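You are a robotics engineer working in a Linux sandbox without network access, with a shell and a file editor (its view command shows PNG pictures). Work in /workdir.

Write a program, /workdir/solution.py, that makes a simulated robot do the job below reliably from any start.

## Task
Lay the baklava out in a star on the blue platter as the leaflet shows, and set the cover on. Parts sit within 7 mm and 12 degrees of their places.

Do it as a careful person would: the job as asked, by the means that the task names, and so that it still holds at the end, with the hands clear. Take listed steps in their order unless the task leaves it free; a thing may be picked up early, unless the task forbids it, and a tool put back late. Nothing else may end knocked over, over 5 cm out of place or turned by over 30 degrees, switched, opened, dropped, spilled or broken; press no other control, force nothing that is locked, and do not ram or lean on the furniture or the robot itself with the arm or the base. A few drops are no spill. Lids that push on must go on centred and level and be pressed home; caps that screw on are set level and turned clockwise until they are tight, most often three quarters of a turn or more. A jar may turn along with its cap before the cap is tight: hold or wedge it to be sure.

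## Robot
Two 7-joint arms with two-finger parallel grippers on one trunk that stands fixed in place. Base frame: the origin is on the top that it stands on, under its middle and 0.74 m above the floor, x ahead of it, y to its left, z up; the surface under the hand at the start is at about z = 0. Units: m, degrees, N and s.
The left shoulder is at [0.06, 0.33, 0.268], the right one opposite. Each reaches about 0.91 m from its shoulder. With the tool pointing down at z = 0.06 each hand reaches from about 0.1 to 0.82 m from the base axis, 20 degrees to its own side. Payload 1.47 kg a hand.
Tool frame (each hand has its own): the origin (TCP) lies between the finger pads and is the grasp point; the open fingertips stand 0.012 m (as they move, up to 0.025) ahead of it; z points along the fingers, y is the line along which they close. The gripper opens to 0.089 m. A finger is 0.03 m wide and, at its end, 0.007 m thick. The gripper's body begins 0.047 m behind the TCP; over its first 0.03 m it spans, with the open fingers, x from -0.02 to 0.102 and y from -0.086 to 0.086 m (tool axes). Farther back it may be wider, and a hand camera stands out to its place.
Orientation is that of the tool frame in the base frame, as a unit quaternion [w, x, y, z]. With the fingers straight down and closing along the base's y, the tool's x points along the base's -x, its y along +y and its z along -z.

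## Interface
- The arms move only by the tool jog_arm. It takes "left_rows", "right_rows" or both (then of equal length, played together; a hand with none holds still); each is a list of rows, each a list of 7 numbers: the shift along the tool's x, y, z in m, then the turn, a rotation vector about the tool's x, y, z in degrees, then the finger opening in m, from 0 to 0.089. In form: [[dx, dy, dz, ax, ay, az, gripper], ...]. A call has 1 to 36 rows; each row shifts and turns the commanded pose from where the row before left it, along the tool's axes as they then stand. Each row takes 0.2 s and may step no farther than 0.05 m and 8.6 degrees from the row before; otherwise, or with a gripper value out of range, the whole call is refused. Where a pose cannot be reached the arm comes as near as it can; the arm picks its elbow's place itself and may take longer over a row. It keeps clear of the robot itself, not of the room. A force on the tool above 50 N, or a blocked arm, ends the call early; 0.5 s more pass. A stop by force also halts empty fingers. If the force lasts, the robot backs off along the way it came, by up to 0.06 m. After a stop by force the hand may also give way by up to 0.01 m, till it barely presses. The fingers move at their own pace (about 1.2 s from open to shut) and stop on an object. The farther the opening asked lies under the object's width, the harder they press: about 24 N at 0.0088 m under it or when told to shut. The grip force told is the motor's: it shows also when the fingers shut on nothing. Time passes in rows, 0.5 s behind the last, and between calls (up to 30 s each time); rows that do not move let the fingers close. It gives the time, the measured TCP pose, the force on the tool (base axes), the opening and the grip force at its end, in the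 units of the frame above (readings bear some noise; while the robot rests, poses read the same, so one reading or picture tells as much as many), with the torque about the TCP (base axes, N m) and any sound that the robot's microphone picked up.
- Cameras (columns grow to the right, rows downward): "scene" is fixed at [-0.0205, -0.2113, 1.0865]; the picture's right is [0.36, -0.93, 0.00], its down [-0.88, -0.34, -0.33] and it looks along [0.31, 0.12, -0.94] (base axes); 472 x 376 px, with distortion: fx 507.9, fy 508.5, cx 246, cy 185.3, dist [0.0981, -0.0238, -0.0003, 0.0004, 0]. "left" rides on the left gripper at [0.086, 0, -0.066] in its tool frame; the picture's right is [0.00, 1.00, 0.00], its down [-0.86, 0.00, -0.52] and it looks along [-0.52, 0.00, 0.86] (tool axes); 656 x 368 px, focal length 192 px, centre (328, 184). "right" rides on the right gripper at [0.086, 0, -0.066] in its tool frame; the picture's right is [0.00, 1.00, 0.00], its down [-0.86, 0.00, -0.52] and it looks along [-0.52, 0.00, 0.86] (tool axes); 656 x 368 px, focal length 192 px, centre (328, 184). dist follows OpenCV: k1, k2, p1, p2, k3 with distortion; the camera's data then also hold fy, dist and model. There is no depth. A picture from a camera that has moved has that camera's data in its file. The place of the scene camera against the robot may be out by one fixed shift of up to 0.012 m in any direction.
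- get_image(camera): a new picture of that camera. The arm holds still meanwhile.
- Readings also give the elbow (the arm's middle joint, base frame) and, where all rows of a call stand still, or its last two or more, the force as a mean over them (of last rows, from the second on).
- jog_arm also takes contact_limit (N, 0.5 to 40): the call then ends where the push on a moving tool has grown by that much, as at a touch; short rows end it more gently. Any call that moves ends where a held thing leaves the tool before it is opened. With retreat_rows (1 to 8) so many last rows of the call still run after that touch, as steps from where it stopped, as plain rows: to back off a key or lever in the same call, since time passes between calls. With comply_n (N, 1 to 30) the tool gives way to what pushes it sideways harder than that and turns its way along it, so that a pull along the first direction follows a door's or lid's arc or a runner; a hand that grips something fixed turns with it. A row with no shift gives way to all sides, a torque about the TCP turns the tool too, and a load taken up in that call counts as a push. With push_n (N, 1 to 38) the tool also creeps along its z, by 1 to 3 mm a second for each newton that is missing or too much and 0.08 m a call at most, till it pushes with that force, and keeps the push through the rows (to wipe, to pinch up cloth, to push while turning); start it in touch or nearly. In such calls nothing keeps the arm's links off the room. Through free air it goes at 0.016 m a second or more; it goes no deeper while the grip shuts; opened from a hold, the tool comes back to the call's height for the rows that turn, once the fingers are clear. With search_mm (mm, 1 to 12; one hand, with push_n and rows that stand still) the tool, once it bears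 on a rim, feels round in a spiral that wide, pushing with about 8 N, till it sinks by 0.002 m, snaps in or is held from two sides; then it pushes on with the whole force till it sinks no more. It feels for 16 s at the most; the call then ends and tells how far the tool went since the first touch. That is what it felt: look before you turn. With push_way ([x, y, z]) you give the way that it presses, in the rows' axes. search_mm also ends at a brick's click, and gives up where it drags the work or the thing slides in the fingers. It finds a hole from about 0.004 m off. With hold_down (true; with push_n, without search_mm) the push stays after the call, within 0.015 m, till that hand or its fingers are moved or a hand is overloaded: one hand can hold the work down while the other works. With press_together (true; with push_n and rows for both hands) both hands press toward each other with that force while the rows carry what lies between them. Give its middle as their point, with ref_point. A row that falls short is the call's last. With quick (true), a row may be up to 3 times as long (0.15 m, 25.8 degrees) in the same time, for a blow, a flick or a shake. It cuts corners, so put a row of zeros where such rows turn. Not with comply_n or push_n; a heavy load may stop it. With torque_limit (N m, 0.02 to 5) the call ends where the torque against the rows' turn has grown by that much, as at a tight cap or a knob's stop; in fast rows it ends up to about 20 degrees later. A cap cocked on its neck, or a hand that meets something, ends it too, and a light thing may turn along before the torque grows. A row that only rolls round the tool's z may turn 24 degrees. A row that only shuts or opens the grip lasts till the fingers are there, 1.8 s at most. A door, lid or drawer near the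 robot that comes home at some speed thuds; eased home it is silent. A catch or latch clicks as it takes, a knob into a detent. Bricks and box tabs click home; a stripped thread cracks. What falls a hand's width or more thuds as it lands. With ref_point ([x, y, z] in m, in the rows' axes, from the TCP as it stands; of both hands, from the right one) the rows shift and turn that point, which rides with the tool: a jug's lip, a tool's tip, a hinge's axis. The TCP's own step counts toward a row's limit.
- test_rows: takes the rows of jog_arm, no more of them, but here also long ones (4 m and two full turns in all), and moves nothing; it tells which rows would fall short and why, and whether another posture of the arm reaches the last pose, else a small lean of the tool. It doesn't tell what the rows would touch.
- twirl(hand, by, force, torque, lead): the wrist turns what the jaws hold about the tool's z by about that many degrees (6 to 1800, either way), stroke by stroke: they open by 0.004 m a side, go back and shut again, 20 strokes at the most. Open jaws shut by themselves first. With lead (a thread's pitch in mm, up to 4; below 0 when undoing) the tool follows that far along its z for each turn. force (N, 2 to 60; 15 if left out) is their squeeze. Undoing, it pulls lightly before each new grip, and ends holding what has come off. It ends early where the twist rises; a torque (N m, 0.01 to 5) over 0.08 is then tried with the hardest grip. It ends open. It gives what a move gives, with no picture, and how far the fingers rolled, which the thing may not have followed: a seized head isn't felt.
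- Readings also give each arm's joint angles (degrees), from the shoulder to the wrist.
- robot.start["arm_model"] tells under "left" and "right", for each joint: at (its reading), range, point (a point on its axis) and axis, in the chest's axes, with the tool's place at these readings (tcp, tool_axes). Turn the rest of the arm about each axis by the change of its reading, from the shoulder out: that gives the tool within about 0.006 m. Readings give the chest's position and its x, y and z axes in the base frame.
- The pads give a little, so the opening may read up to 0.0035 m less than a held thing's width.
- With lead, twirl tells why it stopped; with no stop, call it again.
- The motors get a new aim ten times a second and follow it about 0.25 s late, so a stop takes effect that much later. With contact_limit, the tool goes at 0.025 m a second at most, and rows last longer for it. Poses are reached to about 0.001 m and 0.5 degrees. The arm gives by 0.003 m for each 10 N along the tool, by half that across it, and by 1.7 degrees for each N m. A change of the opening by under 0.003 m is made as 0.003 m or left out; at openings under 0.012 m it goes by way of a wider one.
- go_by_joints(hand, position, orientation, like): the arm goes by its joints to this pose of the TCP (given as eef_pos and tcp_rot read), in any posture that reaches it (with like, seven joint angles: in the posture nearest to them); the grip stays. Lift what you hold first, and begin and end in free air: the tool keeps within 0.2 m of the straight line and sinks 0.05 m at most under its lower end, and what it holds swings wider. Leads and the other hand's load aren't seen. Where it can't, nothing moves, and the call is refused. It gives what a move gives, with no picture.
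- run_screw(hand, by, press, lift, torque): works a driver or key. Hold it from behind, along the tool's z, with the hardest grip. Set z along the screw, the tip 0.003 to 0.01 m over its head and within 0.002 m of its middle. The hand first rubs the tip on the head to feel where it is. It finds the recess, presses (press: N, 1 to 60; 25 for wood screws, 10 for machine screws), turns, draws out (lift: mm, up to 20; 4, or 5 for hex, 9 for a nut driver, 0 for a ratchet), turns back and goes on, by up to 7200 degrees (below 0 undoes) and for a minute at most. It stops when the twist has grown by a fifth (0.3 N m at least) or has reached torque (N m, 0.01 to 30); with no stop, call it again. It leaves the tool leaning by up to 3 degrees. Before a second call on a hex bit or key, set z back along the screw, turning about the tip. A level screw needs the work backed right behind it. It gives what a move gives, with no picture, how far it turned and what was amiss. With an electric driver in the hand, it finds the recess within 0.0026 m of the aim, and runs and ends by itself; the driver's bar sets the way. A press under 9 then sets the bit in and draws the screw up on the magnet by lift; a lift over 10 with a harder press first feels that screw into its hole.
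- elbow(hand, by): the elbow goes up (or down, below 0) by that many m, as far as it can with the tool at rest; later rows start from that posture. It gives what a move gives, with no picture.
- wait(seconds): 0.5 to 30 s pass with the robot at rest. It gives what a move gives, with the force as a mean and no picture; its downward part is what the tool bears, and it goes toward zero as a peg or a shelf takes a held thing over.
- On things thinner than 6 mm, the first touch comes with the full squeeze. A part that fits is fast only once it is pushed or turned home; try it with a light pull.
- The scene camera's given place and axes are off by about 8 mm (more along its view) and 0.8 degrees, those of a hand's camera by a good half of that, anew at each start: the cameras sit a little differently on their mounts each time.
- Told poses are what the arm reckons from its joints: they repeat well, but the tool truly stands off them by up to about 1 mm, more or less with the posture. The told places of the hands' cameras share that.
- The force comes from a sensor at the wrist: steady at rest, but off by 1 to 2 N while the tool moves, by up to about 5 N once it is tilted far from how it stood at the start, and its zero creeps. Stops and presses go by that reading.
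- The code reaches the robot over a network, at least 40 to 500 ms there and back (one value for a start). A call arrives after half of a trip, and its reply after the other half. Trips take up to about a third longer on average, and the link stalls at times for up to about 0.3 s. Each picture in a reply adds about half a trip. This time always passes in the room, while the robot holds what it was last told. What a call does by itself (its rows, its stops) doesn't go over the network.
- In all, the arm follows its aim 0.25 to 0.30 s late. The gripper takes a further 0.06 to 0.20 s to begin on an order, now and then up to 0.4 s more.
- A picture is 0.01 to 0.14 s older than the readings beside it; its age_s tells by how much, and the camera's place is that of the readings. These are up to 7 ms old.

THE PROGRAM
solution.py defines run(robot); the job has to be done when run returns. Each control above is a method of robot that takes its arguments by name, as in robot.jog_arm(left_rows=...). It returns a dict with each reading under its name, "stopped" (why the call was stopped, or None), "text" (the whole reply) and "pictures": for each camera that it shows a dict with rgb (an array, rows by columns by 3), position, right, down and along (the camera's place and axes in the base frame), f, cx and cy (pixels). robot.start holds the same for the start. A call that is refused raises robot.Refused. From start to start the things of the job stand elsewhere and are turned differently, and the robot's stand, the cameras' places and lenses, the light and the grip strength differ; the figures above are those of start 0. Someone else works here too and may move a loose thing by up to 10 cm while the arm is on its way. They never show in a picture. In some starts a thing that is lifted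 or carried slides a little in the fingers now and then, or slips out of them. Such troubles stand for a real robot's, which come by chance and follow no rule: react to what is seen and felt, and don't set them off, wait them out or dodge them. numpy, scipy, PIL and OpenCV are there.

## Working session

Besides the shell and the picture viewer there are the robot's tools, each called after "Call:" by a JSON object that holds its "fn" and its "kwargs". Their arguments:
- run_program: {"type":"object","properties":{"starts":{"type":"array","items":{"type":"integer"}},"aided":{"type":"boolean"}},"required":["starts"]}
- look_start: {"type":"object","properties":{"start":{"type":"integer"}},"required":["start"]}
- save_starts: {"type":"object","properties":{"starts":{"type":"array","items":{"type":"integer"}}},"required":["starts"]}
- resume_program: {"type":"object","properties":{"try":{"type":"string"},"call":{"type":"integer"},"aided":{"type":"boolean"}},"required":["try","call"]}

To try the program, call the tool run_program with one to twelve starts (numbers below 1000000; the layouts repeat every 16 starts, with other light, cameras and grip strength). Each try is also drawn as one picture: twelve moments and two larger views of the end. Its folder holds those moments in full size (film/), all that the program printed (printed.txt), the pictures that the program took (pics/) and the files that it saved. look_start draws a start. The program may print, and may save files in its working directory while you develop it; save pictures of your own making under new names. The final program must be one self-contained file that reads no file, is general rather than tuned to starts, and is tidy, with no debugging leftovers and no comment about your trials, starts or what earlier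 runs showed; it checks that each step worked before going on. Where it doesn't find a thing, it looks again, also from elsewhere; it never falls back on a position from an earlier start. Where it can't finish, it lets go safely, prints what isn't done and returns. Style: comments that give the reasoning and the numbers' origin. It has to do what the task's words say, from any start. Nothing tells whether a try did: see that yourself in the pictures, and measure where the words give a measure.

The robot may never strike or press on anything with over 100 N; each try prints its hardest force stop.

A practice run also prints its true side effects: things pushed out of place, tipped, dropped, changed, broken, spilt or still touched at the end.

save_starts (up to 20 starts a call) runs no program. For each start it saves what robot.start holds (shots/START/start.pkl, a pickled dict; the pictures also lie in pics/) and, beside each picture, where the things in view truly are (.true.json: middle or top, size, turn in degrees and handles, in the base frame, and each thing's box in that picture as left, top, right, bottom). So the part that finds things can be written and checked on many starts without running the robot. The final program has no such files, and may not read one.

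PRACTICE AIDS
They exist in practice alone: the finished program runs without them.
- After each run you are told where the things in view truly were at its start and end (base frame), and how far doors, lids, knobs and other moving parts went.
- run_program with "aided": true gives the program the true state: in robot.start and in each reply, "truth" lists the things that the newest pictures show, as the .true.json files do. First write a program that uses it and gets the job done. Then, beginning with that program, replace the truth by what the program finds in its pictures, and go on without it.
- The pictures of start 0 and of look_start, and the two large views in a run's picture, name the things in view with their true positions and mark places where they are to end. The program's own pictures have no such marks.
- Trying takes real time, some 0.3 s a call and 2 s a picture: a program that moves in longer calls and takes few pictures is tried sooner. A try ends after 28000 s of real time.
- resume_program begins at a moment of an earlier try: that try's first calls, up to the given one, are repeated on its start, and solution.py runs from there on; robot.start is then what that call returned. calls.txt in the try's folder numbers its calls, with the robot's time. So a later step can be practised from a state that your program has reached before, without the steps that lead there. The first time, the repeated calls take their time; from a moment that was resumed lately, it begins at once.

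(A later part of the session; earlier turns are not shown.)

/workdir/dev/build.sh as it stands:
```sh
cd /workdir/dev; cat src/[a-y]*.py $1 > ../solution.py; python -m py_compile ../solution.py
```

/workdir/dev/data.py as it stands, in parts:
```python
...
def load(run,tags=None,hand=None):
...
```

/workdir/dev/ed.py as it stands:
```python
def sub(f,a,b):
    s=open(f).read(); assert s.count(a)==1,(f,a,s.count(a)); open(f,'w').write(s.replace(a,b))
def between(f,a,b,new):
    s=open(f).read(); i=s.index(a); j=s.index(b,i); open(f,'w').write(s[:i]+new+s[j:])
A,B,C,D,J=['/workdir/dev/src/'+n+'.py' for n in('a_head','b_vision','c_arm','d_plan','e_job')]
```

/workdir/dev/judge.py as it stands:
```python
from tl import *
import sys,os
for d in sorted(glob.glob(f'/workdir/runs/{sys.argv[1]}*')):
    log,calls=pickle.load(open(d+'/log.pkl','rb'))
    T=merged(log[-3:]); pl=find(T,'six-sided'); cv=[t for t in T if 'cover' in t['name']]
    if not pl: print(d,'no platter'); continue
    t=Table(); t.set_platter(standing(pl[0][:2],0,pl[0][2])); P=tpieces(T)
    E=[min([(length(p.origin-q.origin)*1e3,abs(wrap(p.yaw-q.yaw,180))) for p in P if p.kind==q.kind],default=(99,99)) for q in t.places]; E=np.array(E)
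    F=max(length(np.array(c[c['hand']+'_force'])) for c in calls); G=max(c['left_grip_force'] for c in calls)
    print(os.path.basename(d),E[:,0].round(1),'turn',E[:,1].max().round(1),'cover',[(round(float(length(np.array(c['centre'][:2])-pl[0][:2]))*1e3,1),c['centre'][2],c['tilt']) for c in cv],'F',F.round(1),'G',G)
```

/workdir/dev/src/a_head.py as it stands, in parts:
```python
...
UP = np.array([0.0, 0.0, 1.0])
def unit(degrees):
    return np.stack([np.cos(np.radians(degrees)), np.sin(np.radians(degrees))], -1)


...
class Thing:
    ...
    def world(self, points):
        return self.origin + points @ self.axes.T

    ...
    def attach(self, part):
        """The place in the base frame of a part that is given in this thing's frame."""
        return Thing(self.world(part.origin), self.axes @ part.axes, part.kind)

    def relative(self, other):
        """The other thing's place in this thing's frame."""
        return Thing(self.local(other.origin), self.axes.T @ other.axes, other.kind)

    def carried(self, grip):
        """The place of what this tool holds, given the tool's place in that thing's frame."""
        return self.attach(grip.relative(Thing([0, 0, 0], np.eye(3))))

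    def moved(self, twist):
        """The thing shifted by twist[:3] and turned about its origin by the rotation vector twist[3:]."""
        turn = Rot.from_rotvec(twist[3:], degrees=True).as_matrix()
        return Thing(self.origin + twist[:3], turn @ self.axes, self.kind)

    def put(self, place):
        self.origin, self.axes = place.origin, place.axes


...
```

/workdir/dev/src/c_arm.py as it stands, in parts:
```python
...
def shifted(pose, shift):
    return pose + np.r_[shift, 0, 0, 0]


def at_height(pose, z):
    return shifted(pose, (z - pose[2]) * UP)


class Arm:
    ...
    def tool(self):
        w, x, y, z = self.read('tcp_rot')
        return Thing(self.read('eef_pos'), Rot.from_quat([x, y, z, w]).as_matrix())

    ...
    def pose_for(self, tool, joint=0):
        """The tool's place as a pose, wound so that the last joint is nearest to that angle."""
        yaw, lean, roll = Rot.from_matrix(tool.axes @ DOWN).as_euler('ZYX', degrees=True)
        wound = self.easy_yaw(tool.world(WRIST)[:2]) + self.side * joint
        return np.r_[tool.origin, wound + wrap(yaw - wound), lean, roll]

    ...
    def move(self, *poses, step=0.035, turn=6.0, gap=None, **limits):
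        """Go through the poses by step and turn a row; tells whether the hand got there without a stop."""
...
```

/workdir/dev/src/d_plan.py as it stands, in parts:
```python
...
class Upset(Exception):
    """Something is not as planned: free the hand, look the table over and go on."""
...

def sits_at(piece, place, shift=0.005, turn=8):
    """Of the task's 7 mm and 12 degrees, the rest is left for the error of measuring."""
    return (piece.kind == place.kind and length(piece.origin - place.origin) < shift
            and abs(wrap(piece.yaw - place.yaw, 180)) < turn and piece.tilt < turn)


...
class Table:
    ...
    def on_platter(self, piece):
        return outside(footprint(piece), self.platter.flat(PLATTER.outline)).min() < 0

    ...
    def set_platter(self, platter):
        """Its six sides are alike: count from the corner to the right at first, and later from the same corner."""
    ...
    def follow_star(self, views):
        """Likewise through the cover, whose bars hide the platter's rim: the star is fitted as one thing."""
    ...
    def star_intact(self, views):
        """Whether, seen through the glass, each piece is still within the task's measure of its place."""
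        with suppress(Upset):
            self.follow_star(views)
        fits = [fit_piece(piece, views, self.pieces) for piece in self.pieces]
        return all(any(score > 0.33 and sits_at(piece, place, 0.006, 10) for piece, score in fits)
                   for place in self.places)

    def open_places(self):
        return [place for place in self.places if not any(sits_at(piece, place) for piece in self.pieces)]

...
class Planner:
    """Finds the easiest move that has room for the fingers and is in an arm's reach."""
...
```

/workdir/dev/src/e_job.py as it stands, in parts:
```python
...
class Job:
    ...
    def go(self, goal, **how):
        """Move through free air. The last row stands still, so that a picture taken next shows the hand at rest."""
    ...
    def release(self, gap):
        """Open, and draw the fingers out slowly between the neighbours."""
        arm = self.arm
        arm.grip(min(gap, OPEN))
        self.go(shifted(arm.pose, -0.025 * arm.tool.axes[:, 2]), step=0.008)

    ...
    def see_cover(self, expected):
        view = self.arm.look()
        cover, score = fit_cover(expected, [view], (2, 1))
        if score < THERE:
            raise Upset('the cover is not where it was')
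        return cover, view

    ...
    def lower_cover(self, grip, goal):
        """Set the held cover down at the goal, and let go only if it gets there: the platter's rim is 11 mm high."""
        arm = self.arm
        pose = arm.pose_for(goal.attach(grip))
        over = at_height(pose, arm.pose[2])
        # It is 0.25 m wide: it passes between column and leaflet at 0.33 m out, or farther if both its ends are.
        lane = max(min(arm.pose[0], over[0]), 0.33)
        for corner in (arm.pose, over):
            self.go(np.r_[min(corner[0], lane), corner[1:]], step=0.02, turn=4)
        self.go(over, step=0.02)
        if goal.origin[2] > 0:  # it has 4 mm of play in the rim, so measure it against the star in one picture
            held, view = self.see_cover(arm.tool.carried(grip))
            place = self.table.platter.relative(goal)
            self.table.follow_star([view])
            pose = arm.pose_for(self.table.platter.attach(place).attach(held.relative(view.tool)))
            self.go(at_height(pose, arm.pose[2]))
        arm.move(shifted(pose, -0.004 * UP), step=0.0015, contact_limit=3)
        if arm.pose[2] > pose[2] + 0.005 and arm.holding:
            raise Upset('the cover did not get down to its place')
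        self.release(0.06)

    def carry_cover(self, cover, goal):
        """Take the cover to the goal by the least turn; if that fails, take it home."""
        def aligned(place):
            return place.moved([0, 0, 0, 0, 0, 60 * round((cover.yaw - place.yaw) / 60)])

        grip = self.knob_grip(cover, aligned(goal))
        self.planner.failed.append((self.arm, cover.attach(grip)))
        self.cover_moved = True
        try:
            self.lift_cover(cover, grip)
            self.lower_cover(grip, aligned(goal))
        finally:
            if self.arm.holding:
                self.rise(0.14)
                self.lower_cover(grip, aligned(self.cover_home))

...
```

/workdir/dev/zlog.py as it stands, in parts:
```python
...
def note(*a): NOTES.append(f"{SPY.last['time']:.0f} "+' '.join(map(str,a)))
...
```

```bash
cd /workdir/dev; python judge.py 028; python t23.py 028_start8 028_start10 028_start13 028_start14 028_start15 2>&1 | tail -20; cut -c1-260 ../runs/028_start10/notes.txt | grep -v joints | sed -n '/^6[5-9][0-9] /,$p' | tail -40
```

```text
028_start10 [1.  1.1 1.6 0.9 4.4 1.1 2.1 2.4 2.8 2.7 2.1 1. ] turn 0.0 cover [(1.0, 0.049, 0)] F 3.1 G 5.0
028_start13 [0.2 1.  1.9 2.  0.9 1.5 1.8 2.7 1.5 1.7 2.4 1.2] turn 1.0 cover [(0.0, 0.049, 0)] F 2.7 G 4.7
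028_start14 [4.2 0.8 1.  1.  0.8 3.2 2.1 1.2 1.7 2.6 2.1 3.4] turn 1.0 cover [(1.4, 0.049, 0)] F 3.0 G 10.5
028_start15 [1.5 2.  2.  0.4 1.1 3.4 2.2 1.5 0.6 2.4 1.7 1.3] turn 1.0 cover [(1.0, 0.049, 0)] F 3.4 G 6.2
028_start8 [3.5 0.8 2.2 2.  0.8 2.5 1.4 3.4 2.4 2.5 2.8 2.5] turn 1.0 cover [(1.0, 0.049, 0)] F 3.0 G 4.9
start13 473 choc before 12.8 after 14.2 turn 0.0 x -1 gap 0.0381 z 0.0408 own -0.2 path [np.float64(-3.1), np.float64(-3.3), np.float64(0.2), np.float64(0.0), np.float64(-0.0), np.float64(0.3), np.float64(-0.2)] roll 0.1
start13 506 choc before 13.2 after 14.5 turn 0.0 x 0 gap 0.0385 z 0.0368 own -0.4 path [np.float64(-3.6), np.float64(-3.0), np.float64(-0.2), np.float64(-0.1), np.float64(0.0), np.float64(-0.2), np.float64(-0.2)] roll -0.1
start14 169 pist before 15.1 after 15.1 turn 0.0 x -1 gap 0.0376 z 0.0384 own 0.7 path [np.float64(-1.2), np.float64(-1.3), np.float64(-0.5), np.float64(-0.0), np.float64(0.0), np.float64(0.0), np.float64(-0.3)] roll -0.0
start14 201 pist before 14.3 after 14.3 turn 0.0 x 0 gap 0.0376 z 0.0379 own -0.5 path [np.float64(-1.2), np.float64(-1.1), np.float64(-0.2), np.float64(-0.0), np.float64(-0.0), np.float64(-0.2), np.float64(0.0)] roll 0.0
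start14 234 pist before 13.5 after 13.5 turn 1.0 x -1 gap 0.0372 z 0.0402 own -0.4 path [np.float64(-1.6), np.float64(-1.6), np.float64(0.3), np.float64(0.0), np.float64(-0.0), np.float64(0.1), np.float64(0.4)] roll 0.1
start14 267 waln before 14.3 after 14.3 turn 0.0 x 0 gap 0.0372 z 0.036 own 0.3 path [np.float64(-2.2), np.float64(-1.8), np.float64(0.3), np.float64(0.1), np.float64(0.0), np.float64(0.4), np.float64(0.2)] roll 0.1
start14 299 waln before 13.7 after 13.7 turn 0.0 x -2 gap 0.0376 z 0.036 own -0.1 path [np.float64(-2.2), np.float64(-1.9), np.float64(-0.3), np.float64(0.0), np.float64(-0.0), np.float64(-0.4), np.float64(-0.3)] roll 0.1
start14 332 waln before 14.0 after 15.4 turn 1.0 x -4 gap 0.0372 z 0.0363 own -0.4 path [np.float64(-1.5), np.float64(-2.1), np.float64(0.6), np.float64(-0.0), np.float64(-0.0), np.float64(0.7), np.float64(0.9)] roll -0.0
start14 366 choc before 13.4 after 13.4 turn 0.0 x 0 gap 0.0384 z 0.0382 own -1.0 path [np.float64(-2.0), np.float64(-1.3), np.float64(0.7), np.float64(-0.0), np.float64(-0.0), np.float64(0.4), np.float64(0.0)] roll -0.1
start14 399 choc before 14.0 after 18.0 turn 0.0 x 2 gap 0.0379 z 0.0359 own -0.6 path [np.float64(-2.8), np.float64(-2.9), np.float64(-0.5), np.float64(-0.7), np.float64(0.0), np.float64(0.1), np.float64(-0.4)] roll -0.1
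start14 432 choc before 12.9 after 14.3 turn 0.0 x 0 gap 0.0379 z 0.036 own 0.5 path [np.float64(-4.4), np.float64(-3.7), np.float64(-0.6), np.float64(-0.1), np.float64(0.0), np.float64(-0.5), np.float64(0.5)] roll -0.2
start15 184 pist before 14.8 after 14.8 turn 0.0 x 1 gap 0.0372 z 0.0365 own 0.3 path [np.float64(-2.1), np.float64(-1.7), np.float64(0.1), np.float64(0.1), np.float64(0.0), np.float64(-0.6), np.float64(-0.5)] roll -0.1
start15 219 pist before 14.1 after 15.5 turn 1.0 x -3 gap 0.0372 z 0.0377 own 0.0 path [np.float64(-0.8), np.float64(-1.0), np.float64(0.5), np.float64(-0.0), np.float64(-0.0), np.float64(0.8), np.float64(0.7)] roll 0.1
start15 254 pist before 14.9 after 14.9 turn 1.0 x -1 gap 0.0372 z 0.0381 own 0.0 path [np.float64(-0.7), np.float64(-0.9), np.float64(0.0), np.float64(0.0), np.float64(-0.0), np.float64(-0.1), np.float64(0.5)] roll -0.0
start15 287 waln before 15.3 after 15.3 turn 0.0 x -2 gap 0.0372 z 0.0362 own 0.0 path [np.float64(-1.8), np.float64(-1.0), np.float64(0.3), np.float64(-0.1), np.float64(0.0), np.float64(0.5), np.float64(0.3)] roll -0.2
start15 321 waln before 13.9 after 13.9 turn 0.0 x -2 gap 0.0372 z 0.036 own -0.2 path [np.float64(-1.6), np.float64(-1.7), np.float64(0.1), np.float64(-0.0), np.float64(-0.0), np.float64(-0.4), np.float64(-0.6)] roll 0.2
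start15 355 waln before 14.7 after 14.7 turn 0.0 x 0 gap 0.0372 z 0.0389 own -0.3 path [np.float64(-0.7), np.float64(-1.2), np.float64(0.4), np.float64(0.1), np.float64(-0.0), np.float64(0.5), np.float64(0.8)] roll -0.0
start15 389 choc before 13.0 after 13.9 turn 0.0 x 0 gap 0.0381 z 0.0402 own -0.7 path [np.float64(-3.3), np.float64(-3.1), np.float64(-0.0), np.float64(0.0), np.float64(0.0), np.float64(-0.2), np.float64(-0.0)] roll 0.0
start15 426 choc before 13.8 after 14.6 turn -1.0 x 1 gap 0.0381 z 0.0383 own 0.0 path [np.float64(-1.0), np.float64(-0.9), np.float64(0.4), np.float64(0.1), np.float64(-0.0), np.float64(0.8), np.float64(0.7)] roll 0.1
start15 465 choc before 11.6 after 14.3 turn 0.0 x 0 gap 0.0381 z 0.0362 own 0.3 path [np.float64(-4.0), np.float64(-4.6), np.float64(-0.1), np.float64(0.0), np.float64(0.0), np.float64(-0.2), np.float64(-0.3)] roll -0.0
652 pick -> (0.0344, 3.2)
666    place [0.2413, -0.2616, 0.0356] [-0.9, 0.5, 0.8] {'stopped in row 7 (left hand)': "the force on the tool changed by as much as was asked; the commanded pose now lies on the row's line, as far along as the tool got"}
671 place -> (array([ 0.1, -2.6]), 0.4)
671 pick #52 left choc[0.3812 0.2417 0.0165] 118.8/0.0 cost 0.16 sink 0.020 [149.   0.   0.] to [  0.26   -0.115   0.037 232.862   0.      0.   ]
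697 pick -> (0.0344, 3.2)
711    place [0.2579, -0.1142, 0.0362] [-0.9, 0.4, 0.8] {'stopped in row 5 (left hand)': "the force on the tool changed by as much as was asked; the commanded pose now lies on the row's line, as far along as the tool got"}
716 place -> (array([-1.2,  1.1]), 0.1)
739 seek -> platter -[ 0.2902 -0.1945  0.    ] 52.6/0.0 [ 0.8  0.7 -2.9  0.1  0.  -0.1]
739 add_survey -> #55 at [ 0.291  -0.1921  0.1906] 12 odd [] doubtful [] [(1.0, 0), (0.6, 0), (1.3, 0), (1.1, 0), (4.5, 0), (1.2, 0), (2.6, 0), (2.1, 0), (1.9, 0), (2.5, 0), (1.6, 0), (2.3, 0)]
762 seek -> cover -[ 0.2636 -0.5487  0.0006] 31.7/0.5 [ 0.8  0.7 -2.9  0.1  0.  -0.1]
765 see_cover -> -[ 0.2636 -0.5487  0.0006] 31.7/0.5 -[ 0.2638 -0.5484  0.0003] 31.5/0.3
783 see_cover -> -[ 0.291  -0.1943  0.0529] 52.5/0.1 -[ 0.2909 -0.1942  0.053 ] 52.8/0.3
783 follow_star -[ 0.2902 -0.1945  0.    ] -67.4/0.0
783 follow_star -> -[ 0.2899 -0.1943  0.    ] -67.4/0.0
791    lower_cover [0.2898, -0.1936, 0.1034] [0.1, 0.5, -2.7] {'stopped in row 25 (right hand)': "the force on the tool changed by as much as was asked; the commanded pose now lies on the row's line, as far along as the tool got"}
810    lower_cover [0.2641, -0.5489, 0.0886] [0.3, -0.4, -2.8] {'stopped in row 36 (right hand)': "the force on the tool changed by as much as was asked; the commanded pose now lies on the row's line, as far along as the tool got"}
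814 PRINT Looking again: the cover did not get down to its place.
828 seek -> cover -[ 0.2629 -0.5505  0.0007] 35.0/0.1 [ 0.8  0.7 -2.9  0.1  0.  -0.1]
861 seek -> platter -[ 0.2924 -0.1925  0.    ] 53.4/0.0 [ 1.1  2.4  0.4  0.2 -0.3 -0.6]
861 add_survey -> #66 at [ 0.2931 -0.1951  0.191 ] 12 odd [] doubtful [] [(1.1, 0), (0.5, 0), (1.1, 0), (1.0, 0), (4.2, 0), (1.3, 0), (2.7, -1), (1.9, -1), (1.5, 0), (2.7, 0), (1.4, 0), (2.2, 0)]
882 seek -> tray -[0.2794 0.1651 0.    ] 90.3/0.0 [ 1.1  2.4  0.4  0.2 -0.3 -0.6]
882 add_survey -> #69 at [0.2795 0.1647 0.2093] 12 odd [] doubtful [] [(1.1, 0), (0.5, 0), (1.1, 0), (1.0, 0), (4.2, 0), (1.3, 0), (2.7, -1), (1.9, -1), (1.5, 0), (2.7, 0), (1.4, 0), (2.2, 0)]
908 seek -> platter -[ 0.29   -0.1944  0.    ] 52.7/0.0 [ 1.   0.9 -2.9  0.   0.1 -0.1]
908 add_survey -> #72 at [ 0.2909 -0.1918  0.1894] 12 odd [] doubtful [] [(1.0, 0), (0.8, 0), (1.3, 0), (1.0, 0), (4.6, 0), (1.0, 0), (2.6, 0), (2.1, 0), (1.9, 0), (2.6, 0), (1.5, 0), (2.3, 0)]
930 seek -> cover -[ 0.2629 -0.551   0.0009] 34.8/0.4 [ 1.   0.9 -2.9  0.   0.1 -0.1]
933 see_cover -> -[ 0.2629 -0.551   0.0009] 34.8/0.4 -[ 0.2631 -0.5509  0.0006] 35.1/0.4
950 see_cover -> -[ 0.2897 -0.1949  0.0531] 52.9/0.3 -[ 0.2896 -0.1944  0.0504] 57.2/0.5
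950 follow_star -[ 0.29   -0.1944  0.    ] -67.3/0.0
950 follow_star -> -[ 0.2901 -0.1945  0.    ] -67.3/0.0
960    lower_cover [0.2897, -0.1948, 0.0956] [0.0, -0.4, -2.9] {'stopped in row 31 (right hand)': "the force on the tool changed by as much as was asked; the commanded pose now lies on the row's line, as far along as the tool got"}
984 seek -> cover -[ 0.2892 -0.1951  0.0084] 53.3/0.8 [ 1.   0.9 -2.9  0.   0.1 -0.1]
984 follow_star -[ 0.2901 -0.1945  0.    ] -67.3/0.0
984 follow_star -> -[ 0.2899 -0.1945  0.    ] -67.3/0.0
987 PRINT The star is laid out and the cover is on.
```

View /workdir/runs/028_start10/film.png

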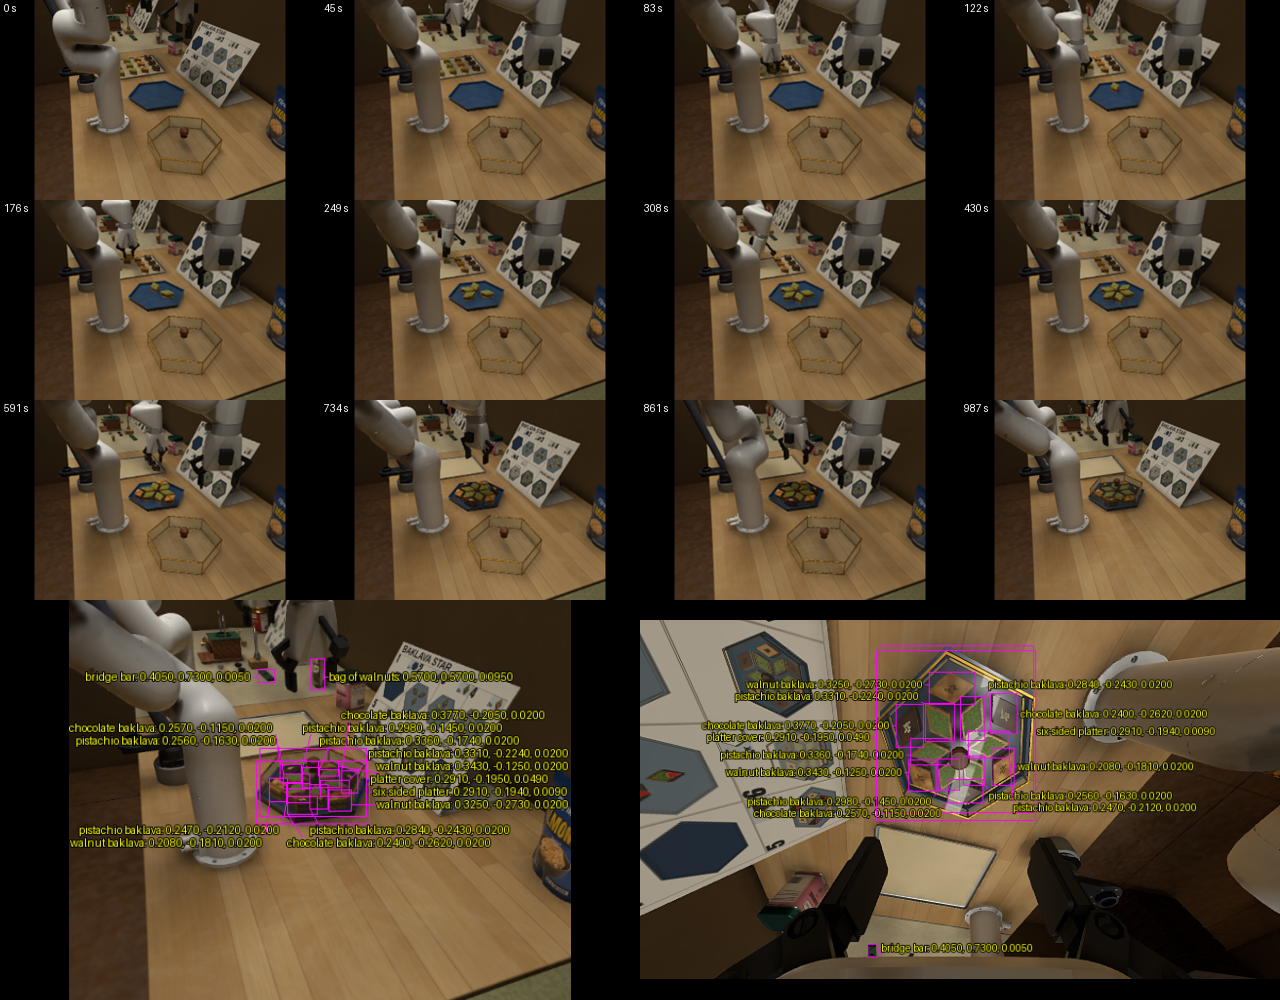

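```bash
cd /workdir/dev; cat > e9.py <<'EOF'
from ed import *
between(J,"        self.go(over, step=0.02)\n","    def carry_cover",'''        for _ in range(3):  # it may turn in the fingers on its way down
            self.go(over, step=0.02)
            if goal.origin[2] > 0:  # it has 4 mm of play in the rim, so measure it against the star in one picture
                held, view = self.see_cover(arm.tool.carried(grip))
                place = self.table.platter.relative(goal)
                self.table.follow_star([view])
                goal = self.table.platter.attach(place)
                pose = arm.pose_for(goal.attach(held.relative(view.tool)))
                over = at_height(pose, over[2])
                self.go(over)
            arm.move(shifted(pose, -0.004 * UP), step=0.0015, contact_limit=3)
            if arm.pose[2] < pose[2] + 0.005 or not arm.holding:
                return self.release(0.06)
        raise Upset('the cover did not get down to its place')

''')
sub(D,"def sits_at(piece, place, shift=0.005, turn=8):","def sits_at(piece, place, shift=0.0055, turn=9):")
sub(D,"sits_at(piece, place, 0.006, 10)","sits_at(piece, place, 0.007, 12)")
EOF
python e9.py; sed -n '/def lower_cover/,/def cover_up/p' src/e_job.py
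```

```text
    def lower_cover(self, grip, goal):
        """Set the held cover down at the goal, and let go only if it gets there: the platter's rim is 11 mm high."""
        arm = self.arm
        pose = arm.pose_for(goal.attach(grip))
        over = at_height(pose, arm.pose[2])
        # It is 0.25 m wide: it passes between column and leaflet at 0.33 m out, or farther if both its ends are.
        lane = max(min(arm.pose[0], over[0]), 0.33)
        for corner in (arm.pose, over):
            self.go(np.r_[min(corner[0], lane), corner[1:]], step=0.02, turn=4)
        for _ in range(3):  # it may turn in the fingers on its way down
            self.go(over, step=0.02)
            if goal.origin[2] > 0:  # it has 4 mm of play in the rim, so measure it against the star in one picture
                held, view = self.see_cover(arm.tool.carried(grip))
                place = self.table.platter.relative(goal)
                self.table.follow_star([view])
                goal = self.table.platter.attach(place)
                pose = arm.pose_for(goal.attach(held.relative(view.tool)))
                over = at_height(pose, over[2])
                self.go(over)
            arm.move(shifted(pose, -0.004 * UP), step=0.0015, contact_limit=3)
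            if arm.pose[2] < pose[2] + 0.005 or not arm.holding:
                return self.release(0.06)
        raise Upset('the cover did not get down to its place')

    def carry_cover(self, cover, goal):
        """Take the cover to the goal by the least turn; if that fails, take it home."""
        def aligned(place):
            return place.moved([0, 0, 0, 0, 0, 60 * round((cover.yaw - place.yaw) / 60)])

        grip = self.knob_grip(cover, aligned(goal))
        self.planner.failed.append((self.arm, cover.attach(grip)))
        self.cover_moved = True
        try:
            self.lift_cover(cover, grip)
            self.lower_cover(grip, aligned(goal))
        finally:
            if self.arm.holding:
                self.rise(0.14)
                self.lower_cover(grip, aligned(self.cover_home))

    def cover_up(self):
```

```bash
cd /workdir/dev; cat > e10.py <<'EOF'
from ed import *
sub(J,"""                goal = self.table.platter.attach(place)
                pose = arm.pose_for(goal.attach(held.relative(view.tool)))
""","""                goal, grip = self.table.platter.attach(place), held.relative(view.tool)
                pose = arm.pose_for(goal.attach(grip))
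""")
sub(J,"""                return self.release(0.06)
""","""                self.release(0.06)
                return
""")
EOF
python e10.py; cat > hooks.py <<'EOF'

# development only: false beliefs and forced choices, to exercise the recoveries
N=dict(pick=0,cover=0)
def MODE(): return 'A' if abs(SPY.start['left_eef_pos'][0]-0.4167)<0.001 else 'B' if SPY.start['truth'] and any('six' in t['name'] and abs(t['centre'][0]-0.284)<0.002 for t in SPY.start['truth']) else 'C'
_pick=Job.pick
def _pick2(self,move):
    N['pick']+=1; n=N['pick']; t=self.table
    _pick(self,move)
    if MODE()=='A' and n==5:
        note('HOOK platter'); t.set_platter(t.platter.moved([0.03,0.05,0,0,0,15]))
Job.pick=_pick2
_mv=Job.move_a_piece
def _mv2(self):
    t=self.table; n=N['pick']
    if MODE()=='A' and n==8 and 'tray' not in N:
        N['tray']=1; note('HOOK tray'); new=t.tray.moved([0.04,-0.03,0,0,0,10])
        for p in t.pieces:
            if not t.on_platter(p): p.put(new.attach(t.tray.relative(p)))
        t.tray=new
    if MODE()=='C' and n==0 and 'off' not in N:
        N['off']=1; note('HOOK off'); p=t.places[1]; p.origin=p.world(np.r_[-0.0068*unit(60),0])
    if MODE()=='C' and len(t.open_places())==1 and 'back' not in N:
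        N['back']=1; note('HOOK back'); p=t.places[1]; p.origin=p.world(np.r_[0.0068*unit(60),0])
    _mv(self)
Job.move_a_piece=_mv2
_best=Planner.best
def _best2(self,arms,options,held=None):
    if MODE()=='B' and not held and N['pick'] in (2,7): arms=[a for a in arms if a.hand=='right']
    return _best(self,arms,options,held)
Planner.best=_best2
_lc=Job.lower_cover
def _lc2(self,grip,goal):
    N['cover']+=1
    if MODE() in 'AB' and N['cover']==1:
        note('HOOK cover'); arm=self.arm
        pose=arm.pose_for(goal.moved([0.008,-0.012,0,0,0,8] if MODE()=='A' else [0.02,-0.09,0,0,0,15]).attach(grip)); over=at_height(pose,arm.pose[2])
        lane = max(min(arm.pose[0], over[0]), 0.33)
        for corner in (arm.pose, over): self.go(np.r_[min(corner[0], lane), corner[1:]], step=0.02, turn=4)
        self.go(over); self.release(0.06); return
    _lc(self,grip,goal)
Job.lower_cover=_lc2
EOF
cat zlog.py hooks.py > zh.py; sh build.sh zh.py
```

```text
(no output)
```

Call:
{"fn": "run_program", "kwargs": {"starts": [0,14,15], "aided": true}}

```text
start 0: the program ran to its end; ended at 854 s after 478 calls; force stops 0; side effects: none; picture: runs/029_start0/film.png
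truly, at the start (base frame, m): six-sided platter middle [0.302, -0.154, 0.009], turned -93.0 degrees; pistachio baklava middle [0.182, 0.23, 0.017], turned -51.0 degrees; pistachio baklava middle [0.195, 0.152, 0.017], turned -51.0 degrees; pistachio baklava middle [0.207, 0.074, 0.017], turned -51.0 degrees; pistachio baklava middle [0.249, 0.241, 0.017], turned -51.0 degrees; pistachio baklava middle [0.262, 0.163, 0.017], turned -51.0 degrees; pistachio baklava middle [0.275, 0.085, 0.017], turned -51.0 degrees; walnut baklava middle [0.316, 0.252, 0.017], turned -51.0 degrees; chocolate baklava middle [0.384, 0.263, 0.017], turned -51.0 degrees; walnut baklava middle [0.329, 0.174, 0.017], turned -51.0 degrees; chocolate baklava middle [0.396, 0.185, 0.017], turned -51.0 degrees; walnut baklava middle [0.342, 0.096, 0.017], turned -51.0 degrees; chocolate baklava middle [0.409, 0.107, 0.017], turned -51.0 degrees; platter cover middle [0.245, -0.49, 0.042], turned 2.0 degrees; leaflet middle [0.593, -0.096, 0.133], turned -87.0 degrees; tea tin middle [0.59, 0.295, 0.058], turned -79.0 degrees
truly, at the end (base frame, m): six-sided platter middle [0.302, -0.154, 0.009], turned -93.0 degrees; pistachio baklava middle [0.274, -0.194, 0.02], turned -123.0 degrees; pistachio baklava middle [0.28, -0.11, 0.02], turned -63.0 degrees; pistachio baklava middle [0.254, -0.151, 0.02], turned -3.0 degrees; pistachio baklava middle [0.352, -0.155, 0.02], turned -3.0 degrees; pistachio baklava middle [0.328, -0.114, 0.02], turned -123.0 degrees; pistachio baklava middle [0.325, -0.198, 0.02], turned -63.0 degrees; walnut baklava middle [0.299, -0.238, 0.02], turned 177.0 degrees; chocolate baklava middle [0.225, -0.193, 0.02], turned -63.0 degrees; walnut baklava middle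 [0.23, -0.107, 0.02], turned -123.0 degrees; chocolate baklava middle [0.304, -0.069, 0.02], turned -3.0 degrees; walnut baklava middle [0.378, -0.116, 0.02], turned -63.0 degrees; chocolate baklava middle [0.373, -0.201, 0.02], turned -123.0 degrees; platter cover middle [0.302, -0.155, 0.049], turned 87.0 degrees; bag of walnuts middle [0.57, 0.57, 0.095], turned -102.0 degrees; leaflet middle [0.593, -0.096, 0.133], turned -87.0 degrees
217 Looking again: the platter is not where it was.
391 Looking again: a chocolate piece is not where it was.
854 The star is laid out and the cover is on.
pics 96 calls 359 cpu 40

start 14: the program ran to its end; ended at 723 s after 427 calls; force stops 0; side effects: none; picture: runs/029_start14/film.png
truly, at the start (base frame, m): six-sided platter middle [0.284, -0.103, 0.009], turned -89.0 degrees; pistachio baklava middle [0.182, 0.277, 0.017], turned -54.0 degrees; pistachio baklava middle [0.191, 0.198, 0.017], turned -54.0 degrees; pistachio baklava middle [0.199, 0.12, 0.017], turned -54.0 degrees; pistachio baklava middle [0.25, 0.284, 0.017], turned -54.0 degrees; pistachio baklava middle [0.259, 0.205, 0.017], turned -54.0 degrees; pistachio baklava middle [0.267, 0.127, 0.017], turned -54.0 degrees; walnut baklava middle [0.318, 0.291, 0.017], turned -54.0 degrees; chocolate baklava middle [0.385, 0.299, 0.017], turned -54.0 degrees; walnut baklava middle [0.326, 0.213, 0.017], turned -54.0 degrees; chocolate baklava middle [0.394, 0.22, 0.017], turned -54.0 degrees; walnut baklava middle [0.335, 0.134, 0.017], turned -54.0 degrees; chocolate baklava middle [0.402, 0.141, 0.017], turned -54.0 degrees; platter cover middle [0.3, -0.451, 0.042], turned -91.0 degrees; leaflet middle [0.616, -0.191, 0.133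], turned -91.0 degrees; baklava tray middle [0.292, 0.209, 0.006], turned -84.0 degrees
truly, at the end (base frame, m): six-sided platter middle [0.284, -0.103, 0.009], turned -89.0 degrees; pistachio baklava middle [0.258, -0.147, 0.02], turned -118.0 degrees; pistachio baklava middle [0.236, -0.103, 0.02], turned 1.0 degrees; pistachio baklava middle [0.259, -0.062, 0.02], turned -59.0 degrees; pistachio baklava middle [0.308, -0.059, 0.02], turned -118.0 degrees; pistachio baklava middle [0.309, -0.144, 0.02], turned -59.0 degrees; pistachio baklava middle [0.334, -0.1, 0.02], turned 1.0 degrees; walnut baklava middle [0.358, -0.057, 0.02], turned -56.0 degrees; chocolate baklava middle [0.283, -0.017, 0.02], turned 2.0 degrees; walnut baklava middle [0.287, -0.188, 0.02], turned 2.0 degrees; chocolate baklava middle [0.211, -0.147, 0.02], turned -59.0 degrees; walnut baklava middle [0.21, -0.062, 0.02], turned -118.0 degrees; chocolate baklava middle [0.36, -0.14, 0.02], turned -118.0 degrees; platter cover middle [0.284, -0.102, 0.049], turned -89.0 degrees; bag of walnuts middle [0.57, 0.62, 0.095], turned -102.0 degrees; tea tin middle [0.59, 0.345, 0.058], turned -79.0 degrees
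45 Looking again: a pistachio piece is not where it was.
723 The star is laid out and the cover is on.
pics 77 calls 325 cpu 32

start 15: the program ran to its end; ended at 608 s after 369 calls; force stops 0; side effects: none; picture: runs/029_start15/film.png
truly, at the start (base frame, m): six-sided platter middle [0.287, -0.161, 0.009], turned -94.0 degrees; pistachio baklava middle [0.192, 0.231, 0.017], turned -51.0 degrees; pistachio baklava middle [0.204, 0.153, 0.017], turned -51.0 degrees; pistachio baklava middle [0.216, 0.075, 0.017], turned -51.0 degrees; pistachio baklava middle [0.259, 0.241, 0.017], turned -51.0 degrees; pistachio baklava middle [0.271, 0.163, 0.017], turned -51.0 degrees; pistachio baklava middle [0.283, 0.085, 0.017], turned -51.0 degrees; walnut baklava middle [0.326, 0.251, 0.017], turned -51.0 degrees; chocolate baklava middle [0.394, 0.262, 0.017], turned -51.0 degrees; walnut baklava middle [0.338, 0.173, 0.017], turned -51.0 degrees; chocolate baklava middle [0.406, 0.184, 0.017], turned -51.0 degrees; walnut baklava middle [0.35, 0.095, 0.017], turned -51.0 degrees; chocolate baklava middle [0.418, 0.105, 0.017], turned -51.0 degrees; platter cover middle [0.348, -0.534, 0.042], turned -92.0 degrees; tea tin middle [0.59, 0.295, 0.058], turned -79.0 degrees; baklava tray middle [0.305, 0.168, 0.006], turned -81.0 degrees
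truly, at the end (base frame, m): six-sided platter middle [0.287, -0.161, 0.009], turned -94.0 degrees; pistachio baklava middle [0.259, -0.203, 0.02], turned -123.0 degrees; pistachio baklava middle [0.267, -0.116, 0.02], turned -64.0 degrees; pistachio baklava middle [0.239, -0.157, 0.02], turned -4.0 degrees; pistachio baklava middle [0.335, -0.164, 0.02], turned -4.0 degrees; pistachio baklava middle [0.314, -0.122, 0.02], turned -124.0 degrees; pistachio baklava middle [0.31, -0.205, 0.02], turned -64.0 degrees; walnut baklava middle [0.365, -0.124, 0.02], turned -64.0 degrees; chocolate baklava middle [0.211, -0.2, 0.02], turned -64.0 degrees; walnut baklava middle [0.282, -0.247, 0.02], turned -4.0 degrees; chocolate baklava middle [0.294, -0.077, 0.02], turned -4.0 degrees; walnut baklava middle [0.217, -0.115, 0.02], turned -124.0 degrees; chocolate baklava middle [0.357, -0.21, 0.02], turned -124.0 degrees; platter cover middle [0.288, -0.161, 0.049], turned -94.0 degrees; bag of walnuts middle [0.57, 0.57, 0.095], turned -102.0 degrees; bridge bar middle [0.405, 0.73, 0.005], turned -86.0 degrees
608 The star is laid out and the cover is on.
pics 62 calls 290 cpu 19
```

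```bash
cd /workdir/dev; python judge.py 029; f(){ cut -c1-220 ../runs/$1/notes.txt | grep -v -e joints -e "'stopped in row" -e 'pick ->' -e follow_star; }; f 029_start0 | sed -n '/HOOK platter/,$p' | grep -v add_survey | head -60; echo; f 029_start14 | grep -e right -e HOOK -e cover -e PRINT; echo; f 029_start15 | grep -v -e seek | cut -c1-170
```

```text
029_start0 [0.8 1.3 1.  1.9 0.4 1.7 1.4 1.2 2.  1.4 2.6 2.3] turn 0.0 cover [(1.0, 0.049, 0)] F 3.9 G 4.2
029_start14 [1.  1.2 1.3 2.4 1.  2.5 1.8 3.4 0.6 4.5 2.1 1.2] turn 3.0 cover [(1.0, 0.049, 0)] F 3.3 G 4.2
029_start15 [1.5 1.7 1.1 1.  1.8 1.5 2.4 2.5 1.  2.1 1.2 2.2] turn 1.0 cover [(1.0, 0.049, 0)] F 3.1 G 6.3
214 HOOK platter
217 PRINT Looking again: the platter is not where it was.
235 place -> (array([ 0.7, -0.2]), -0.0)
260 seek -> platter -[ 0.302  -0.1544  0.    ] 27.0/0.0 [-0.7 -0.9 -5.1 -0.1  0.   0. ]
279 seek -> tray -[0.2965 0.1691 0.    ] 98.9/0.0 [-0.7 -0.9 -5.1 -0.1  0.   0. ]
279 pick #34 left pist[0.2509 0.1395 0.0165] 119.7/0.0 cost 0.12 sink 0.020 [90.  0.  0.] to [  0.351  -0.157   0.036 147.011   0.      0.   ]
316 place -> (array([1.2, 0.6]), -0.8)
316 pick #37 left pist[0.1821 0.2305 0.0165] 128.7/0.0 cost 0.85 sink 0.020 [159. -20.   0.] to [  0.275  -0.204   0.04   86.919 -20.      0.   ]
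352 place -> (array([-1.9,  2. ]), -0.5)
352 pick #40 left waln[0.3411 0.0954 0.0165] 128.9/0.0 cost 0.05 sink 0.020 [99.  0.  0.] to [ 0.377 -0.116  0.036 87.05   0.     0.   ]
384 place -> (array([ 1.3, -0.4]), -0.5)
384 HOOK tray
384 pick #43 left waln[0.3678 0.1496 0.0165] 138.0/0.0 cost 0.12 sink 0.020 [168.   0.   0.] to [  0.298  -0.238   0.036 207.008   0.      0.   ]
391 PRINT Looking again: a chocolate piece is not where it was.
409 seek -> platter -[ 0.3022 -0.1545  0.    ] 26.9/0.0 [-1.  -0.9 -5.2 -0.1  0.   0.2]
436 seek -> tray -[0.2966 0.1689 0.    ] 98.8/0.0 [-1.  -0.9 -5.2 -0.1  0.   0.2]
436 pick #53 left waln[0.3294 0.1735 0.0165] 128.2/0.0 cost 0.13 sink 0.020 [98.  0.  0.] to [ 0.232 -0.109  0.036 26.888  0.     0.   ]
473 place -> (array([-0.9,  1.4]), -0.3)
473 pick #56 left waln[0.3172 0.2518 0.0165] 127.9/0.0 cost 0.23 sink 0.020 [158.   0.   0.] to [ 0.297 -0.239  0.036 26.825  0.     0.   ]
511 place -> (array([1.1, 0.5]), -0.5)
511 pick #59 left choc[0.3842 0.2624 0.0165] 128.7/0.0 cost 0.12 sink 0.020 [159.   0.   0.] to [  0.228  -0.192   0.036 146.797   0.      0.   ]
549 place -> (array([-1.9, -0.7]), -0.3)
549 pick #62 left choc[0.4084 0.1061 0.0165] 129.2/0.0 cost 0.13 sink 0.020 [99.  0.  0.] to [ 0.373 -0.201  0.036 26.844  0.     0.   ]
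582 place -> (array([ 0.2, -1.1]), -1.4)
582 pick #65 left choc[0.3966 0.1847 0.0165] 127.8/0.0 cost 0.27 sink 0.020 [158.  10.   0.] to [  0.303  -0.072   0.039 206.91   10.      0.   ]
618 place -> (array([-1.8,  1.2]), -0.3)
638 seek -> platter -[ 0.3025 -0.1548  0.    ] 27.1/0.0 [  1.4  -3.8 -12.2  -0.4   0.2   0.1]
668 seek -> cover -[ 0.2453 -0.4904  0.0008] 2.2/0.3 [  1.4  -3.8 -12.2  -0.4   0.2   0.1]
677 see_cover -> -[ 0.2453 -0.4904  0.0008] 2.2/0.3 -[ 0.2456 -0.4901  0.0007] 2.2/0.2
685 HOOK cover
710 seek -> cover -[ 0.3085 -0.1663  0.0266] 34.2/4.1 [  1.4  -3.8 -12.2  -0.4   0.2   0.1]
717 see_cover -> -[ 0.3085 -0.1663  0.0266] 34.2/4.1 -[ 0.3086 -0.1661  0.0271] 34.3/4.2
766 seek -> cover -[ 0.2465 -0.4898  0.0009] 2.5/0.2 [  1.4  -3.8 -12.2  -0.4   0.2   0.1]
779 seek -> platter -[ 0.3026 -0.1549  0.    ] 27.1/0.0 [  1.6  -3.7 -12.2  -0.4   0.2   0.1]
801 seek -> cover -[ 0.2464 -0.4896  0.001 ] 2.5/0.2 [  1.6  -3.7 -12.2  -0.4   0.2   0.1]
811 see_cover -> -[ 0.2464 -0.4896  0.001 ] 2.5/0.2 -[ 0.2465 -0.4901  0.0012] 2.2/0.5
826 see_cover -> -[ 0.3017 -0.1547  0.0528] 27.0/0.1 -[ 0.3026 -0.1545  0.0524] 26.8/0.5
851 seek -> cover -[ 0.303  -0.1556  0.0082] 27.3/0.3 [  1.6  -3.7 -12.2  -0.4   0.2   0.1]
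854 PRINT The star is laid out and the cover is on.

45 PRINT Looking again: a pistachio piece is not where it was.
137 pick #19 right pist[0.1889 0.1994 0.0165] 125.5/0.0 cost 0.12 sink 0.020 [-205.    0.    0.] to [   0.235   -0.103    0.036 -148.262    0.       0.   ]
173 pick #22 right pist[0.2494 0.2853 0.0165] 126.2/0.0 cost 0.13 sink 0.020 [-84.   0.   0.] to [   0.307   -0.059    0.036 -148.264    0.       0.   ]
205 pick #25 right pist[0.1999 0.1197 0.0165] 126.2/0.0 cost 0.04 sink 0.020 [-204.    0.    0.] to [   0.259   -0.061    0.036 -208.32     0.       0.   ]
236 pick #28 right pist[0.2438 0.146  0.0165] 125.2/0.0 cost 0.11 sink 0.020 [-85.   0.   0.] to [  0.333  -0.1     0.036 -28.254   0.      0.   ]
275 pick #31 right pist[0.1826 0.2767 0.0165] 126.9/0.0 cost 0.32 sink 0.020 [-203.  -10.   -0.] to [   0.261   -0.15     0.039 -268.248  -10.       0.   ]
313 pick #34 right waln[0.3329 0.1343 0.0165] 125.3/0.0 cost 0.11 sink 0.020 [-25.   0.   0.] to [  0.21   -0.062   0.036 -88.274   0.      0.   ]
352 pick #37 right waln[0.3263 0.2132 0.0165] 126.1/0.0 cost 0.14 sink 0.020 [-204.    0.    0.] to [   0.287   -0.186    0.036 -148.272    0.       0.   ]
387 pick #40 right waln[0.3181 0.2931 0.0165] 126.1/0.0 cost 0.07 sink 0.020 [-84.   0.   0.] to [  0.355  -0.058   0.036 -88.34    0.      0.   ]
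420 pick #43 right choc[0.4003 0.1413 0.0165] 125.7/0.0 cost 0.12 sink 0.020 [-24.   0.   0.] to [  0.359  -0.142   0.036 -88.26    0.      0.   ]
452 pick #46 right choc[0.3937 0.221  0.0165] 126.3/0.0 cost 0.09 sink 0.020 [-24.   0.   0.] to [  0.213  -0.147   0.036 -28.335   0.      0.   ]
485 pick #49 right choc[0.3855 0.2994 0.0165] 126.2/0.0 cost 0.29 sink 0.020 [-84.  10.   0.] to [  0.285  -0.02    0.039 -28.259  10.      0.   ]
555 seek -> cover -[ 0.3005 -0.4505  0.0006] 29.2/0.2 [ -2.4  -2.2 -10.5  -0.2   0.5   0.3]
558 see_cover -> -[ 0.3005 -0.4505  0.0006] 29.2/0.2 -[ 0.3007 -0.4508  0.0004] 29.3/0.1
565 HOOK cover
587 seek -> cover -[ 0.3042 -0.1779  0.0204] 45.9/9.0 [ -2.4  -2.2 -10.5  -0.2   0.5   0.3]
595 see_cover -> -[ 0.3042 -0.1779  0.0204] 45.9/9.0 -[ 0.3045 -0.1776  0.0207] 46.1/9.5
640 seek -> cover -[ 0.3012 -0.4512  0.0004] 27.3/0.1 [ -2.4  -2.2 -10.5  -0.2   0.5   0.3]
673 seek -> cover -[ 0.3013 -0.4513  0.0003] 27.3/0.1 [ -2.4  -2.2 -10.3  -0.2   0.5   0.3]
682 see_cover -> -[ 0.3013 -0.4513  0.0003] 27.3/0.1 -[ 0.3012 -0.451   0.0006] 27.2/0.4
696 see_cover -> -[ 0.2837 -0.1022  0.0524] 31.4/0.1 -[ 0.2841 -0.1025  0.0492] 29.4/1.0
720 seek -> cover -[ 0.2845 -0.1016  0.0078] 31.3/0.7 [ -2.4  -2.2 -10.3  -0.2   0.5   0.3]
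723 PRINT The star is laid out and the cover is on.

30 add_survey -> #3 at [ 0.2876 -0.1613  0.1892] 0 odd [] doubtful [] []
49 add_survey -> #6 at [0.2869 0.1691 0.2094] 12 odd [] doubtful [] []
49 HOOK off
49 pick #9 left pist[0.2829 0.0844 0.0165] 128.7/0.0 cost 0.07 sink 0.020 [99.  0.  0.] to [ 0.309 -0.205  0.037 86.181  0.     0.   ]
88 place -> (array([ 0.9, -0.7]), -0.1)
88 pick #12 left pist[0.2153 0.0748 0.0165] 128.8/0.0 cost 0.09 sink 0.020 [99.  0.  0.] to [  0.239  -0.158   0.037 146.163   0.      0.   ]
121 place -> (array([0.5, 0. ]), -0.2)
121 pick #15 left pist[0.2708 0.1646 0.0165] 128.3/0.0 cost 0.13 sink 0.020 [98.  0.  0.] to [ 0.318 -0.126  0.037 26.19   0.     0.   ]
155 place -> (array([0.1, 0.2]), 0.1)
155 pick #18 left pist[0.2029 0.153  0.0165] 128.6/0.0 cost 0.10 sink 0.020 [159.   0.   0.] to [  0.266  -0.117   0.037 146.195   0.      0.   ]
191 place -> (array([1.6, 1. ]), -0.3)
191 pick #21 left pist[0.2585 0.2428 0.0165] 128.4/0.0 cost 0.30 sink 0.020 [ 98. -10.   0.] to [  0.34   -0.167   0.039 146.269 -10.      0.   ]
225 place -> (array([0.2, 1. ]), -0.4)
225 pick #24 left pist[0.1909 0.231  0.0165] 128.8/0.0 cost 0.71 sink 0.020 [159. -10.   0.] to [  0.26   -0.206   0.039  86.201 -10.      0.   ]
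261 place -> (array([-1.8, -1.2]), 0.4)
261 pick #27 left waln[0.3505 0.0955 0.0165] 128.8/0.0 cost 0.12 sink 0.020 [159.   0.   0.] to [ 0.218 -0.115  0.036 86.222  0.     0.   ]
296 place -> (array([-1.1, -0.5]), 0.4)
296 pick #30 left waln[0.3383 0.1739 0.0165] 129.0/0.0 cost 0.13 sink 0.020 [99.  0.  0.] to [  0.282  -0.244   0.036 146.099   0.      0.   ]
330 place -> (array([ 0.1, -2.3]), -0.1)
330 pick #33 left waln[0.3262 0.2521 0.0165] 127.3/0.0 cost 0.09 sink 0.020 [157.   0.   0.] to [  0.364  -0.124   0.036 146.128   0.      0.   ]
364 place -> (array([1.8, 0.3]), -0.0)
364 pick #36 left choc[0.4181 0.1057 0.0165] 128.2/0.0 cost 0.15 sink 0.020 [98.  0.  0.] to [ 0.357 -0.208  0.036 26.061  0.     0.   ]
399 place -> (array([-0.2, -2.4]), -0.7)
399 pick #39 left choc[0.4056 0.1852 0.0165] 127.1/0.0 cost 0.27 sink 0.020 [157.  10.   0.] to [  0.289  -0.079   0.039 206.424  10.      0.   ]
435 place -> (array([0.6, 0.2]), 0.1)
435 HOOK back
435 pick #42 left pist[ 0.3174 -0.1267  0.0195] 56.3/0.0 cost 1.50 sink 0.006 [86.  0.  0.] to [ 0.315 -0.121  0.05  86.282  0.     0.   ]
467 place -> (array([-0.4, -0.9]), -0.1)
467 pick #45 left choc[0.3938 0.2621 0.0165] 128.0/0.0 cost 0.27 sink 0.020 [158.   0.   0.] to [  0.212  -0.198   0.036 146.174   0.      0.   ]
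502 place -> (array([-1.1, -2.1]), 0.0)
525 add_survey -> #48 at [ 0.2896 -0.1601  0.1896] 12 odd [] doubtful [] [(0.9, -1), (1.2, 0), (0.8, 0), (1.0, 0), (1.7, 0), (2.3, 0), (2.0, -1), (1.6, 0), (1.0, 0), (2.1
564 see_cover -> -[ 0.3489 -0.533   0.0008] 28.2/0.2 -[ 0.3489 -0.5329  0.0006] 28.0/0.4
578 see_cover -> -[ 0.2878 -0.1605  0.0522] 26.0/0.2 -[ 0.288  -0.1609  0.0516] 25.8/0.9
608 PRINT The star is laid out and the cover is on.
```

```bash
cd /workdir/dev; cat leaf.py | head -40; ls ../shots | head -30; ls ../shots/3 ../shots/3/pics; ls ../tmp | head -40
```

```text
import sys; sys.path.insert(0,'dev')
from base import *
log=pickle.load(open('runs/003_start0/log.pkl','rb'))
yaw=3.0; tilt=62.0
L=Rz(yaw); foot=np.array([0.593,-0.096,0])+L@np.array([-0.0965,0,0])
up=L@np.array([np.cos(np.radians(tilt)),0,np.sin(np.radians(tilt))]); rt=L@np.array([0,-1,0]); n=np.cross(rt,up)
def rect(c,u0,v0,w,h,s):
    u,v=np.meshgrid(u0+np.arange(-w/2,w/2)*s,v0-np.arange(-h/2,h/2)*s)
    P=foot+u[...,None]*rt+v[...,None]*up-c['position']
    z=P@c['along']
    return cv2.remap(c['rgb'],(c['cx']+c['f']*(P@c['right'])/z).astype('f4'),(c['cy']+c['f']*(P@c['down'])/z).astype('f4'),cv2.INTER_CUBIC)
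def br(i): return np.clip(i*(235/np.percentile(i,95)),0,255).astype('u1')
if __name__=='__main__':
  C=[l['pictures']['right'] for l in log]
  top=[br(rect(C[9+i],-0.15+0.1*i,0.19,480,600,0.00025)) for i in range(4)]
  bot=[br(rect(C[k],-0.15+0.1*i,0.065,480,600,0.00025)) for i,k in enumerate([8,7,6,5])]
  cv2.imwrite('tmp/a.png',np.vstack([np.hstack(top),np.hstack(bot)])[...,::-1])
  cv2.imwrite('tmp/b.png',np.hstack([br(rect(C[k],0.15,0.055,1000,1000,0.0001)) for k in (4,5)])[...,::-1])
0
1
10
11
12
13
14
15
16
17
18
19
2
3
4
5
6
7
8
9
../shots/3:
pics
start.pkl

../shots/3/pics:
000_left.json
000_left.png
000_left.true.json
000_right.json
000_right.png
000_right.true.json
000_scene.json
000_scene.png
000_scene.true.json
a.png
b.png
m0.png
m1.png
```

```bash
cd /workdir; cat > dev/t25.py <<'EOF'
import json,cv2,numpy as np
def Rz(a):
    a=np.radians(a); return np.array([[np.cos(a),-np.sin(a),0],[np.sin(a),np.cos(a),0],[0,0,1]])
out=[]
for s in range(20):
    best=None
    for cam in('scene',):
        T=json.load(open(f'shots/{s}/pics/000_{cam}.true.json')); T=T if isinstance(T,list) else T.get('things',T)
        im=cv2.imread(f'shots/{s}/pics/000_{cam}.png')
        b=[t for t in T if t['name']=='leaflet']
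        if b:
            k=[k for k in b[0] if 'box' in k][0]; l,t,r,bt=map(int,b[0][k]); c=im[max(t,0):bt,max(l,0):r]
        else: c=im
        c=cv2.resize(c,(320,260),interpolation=cv2.INTER_CUBIC); out.append(np.clip(c*(235/np.percentile(c,97)),0,255).astype('u1'))
cv2.imwrite('tmp/a.png',np.vstack([np.hstack(out[i:i+5]) for i in range(0,20,5)]))
EOF
python dev/t25.py
```

```text
(no output)
```

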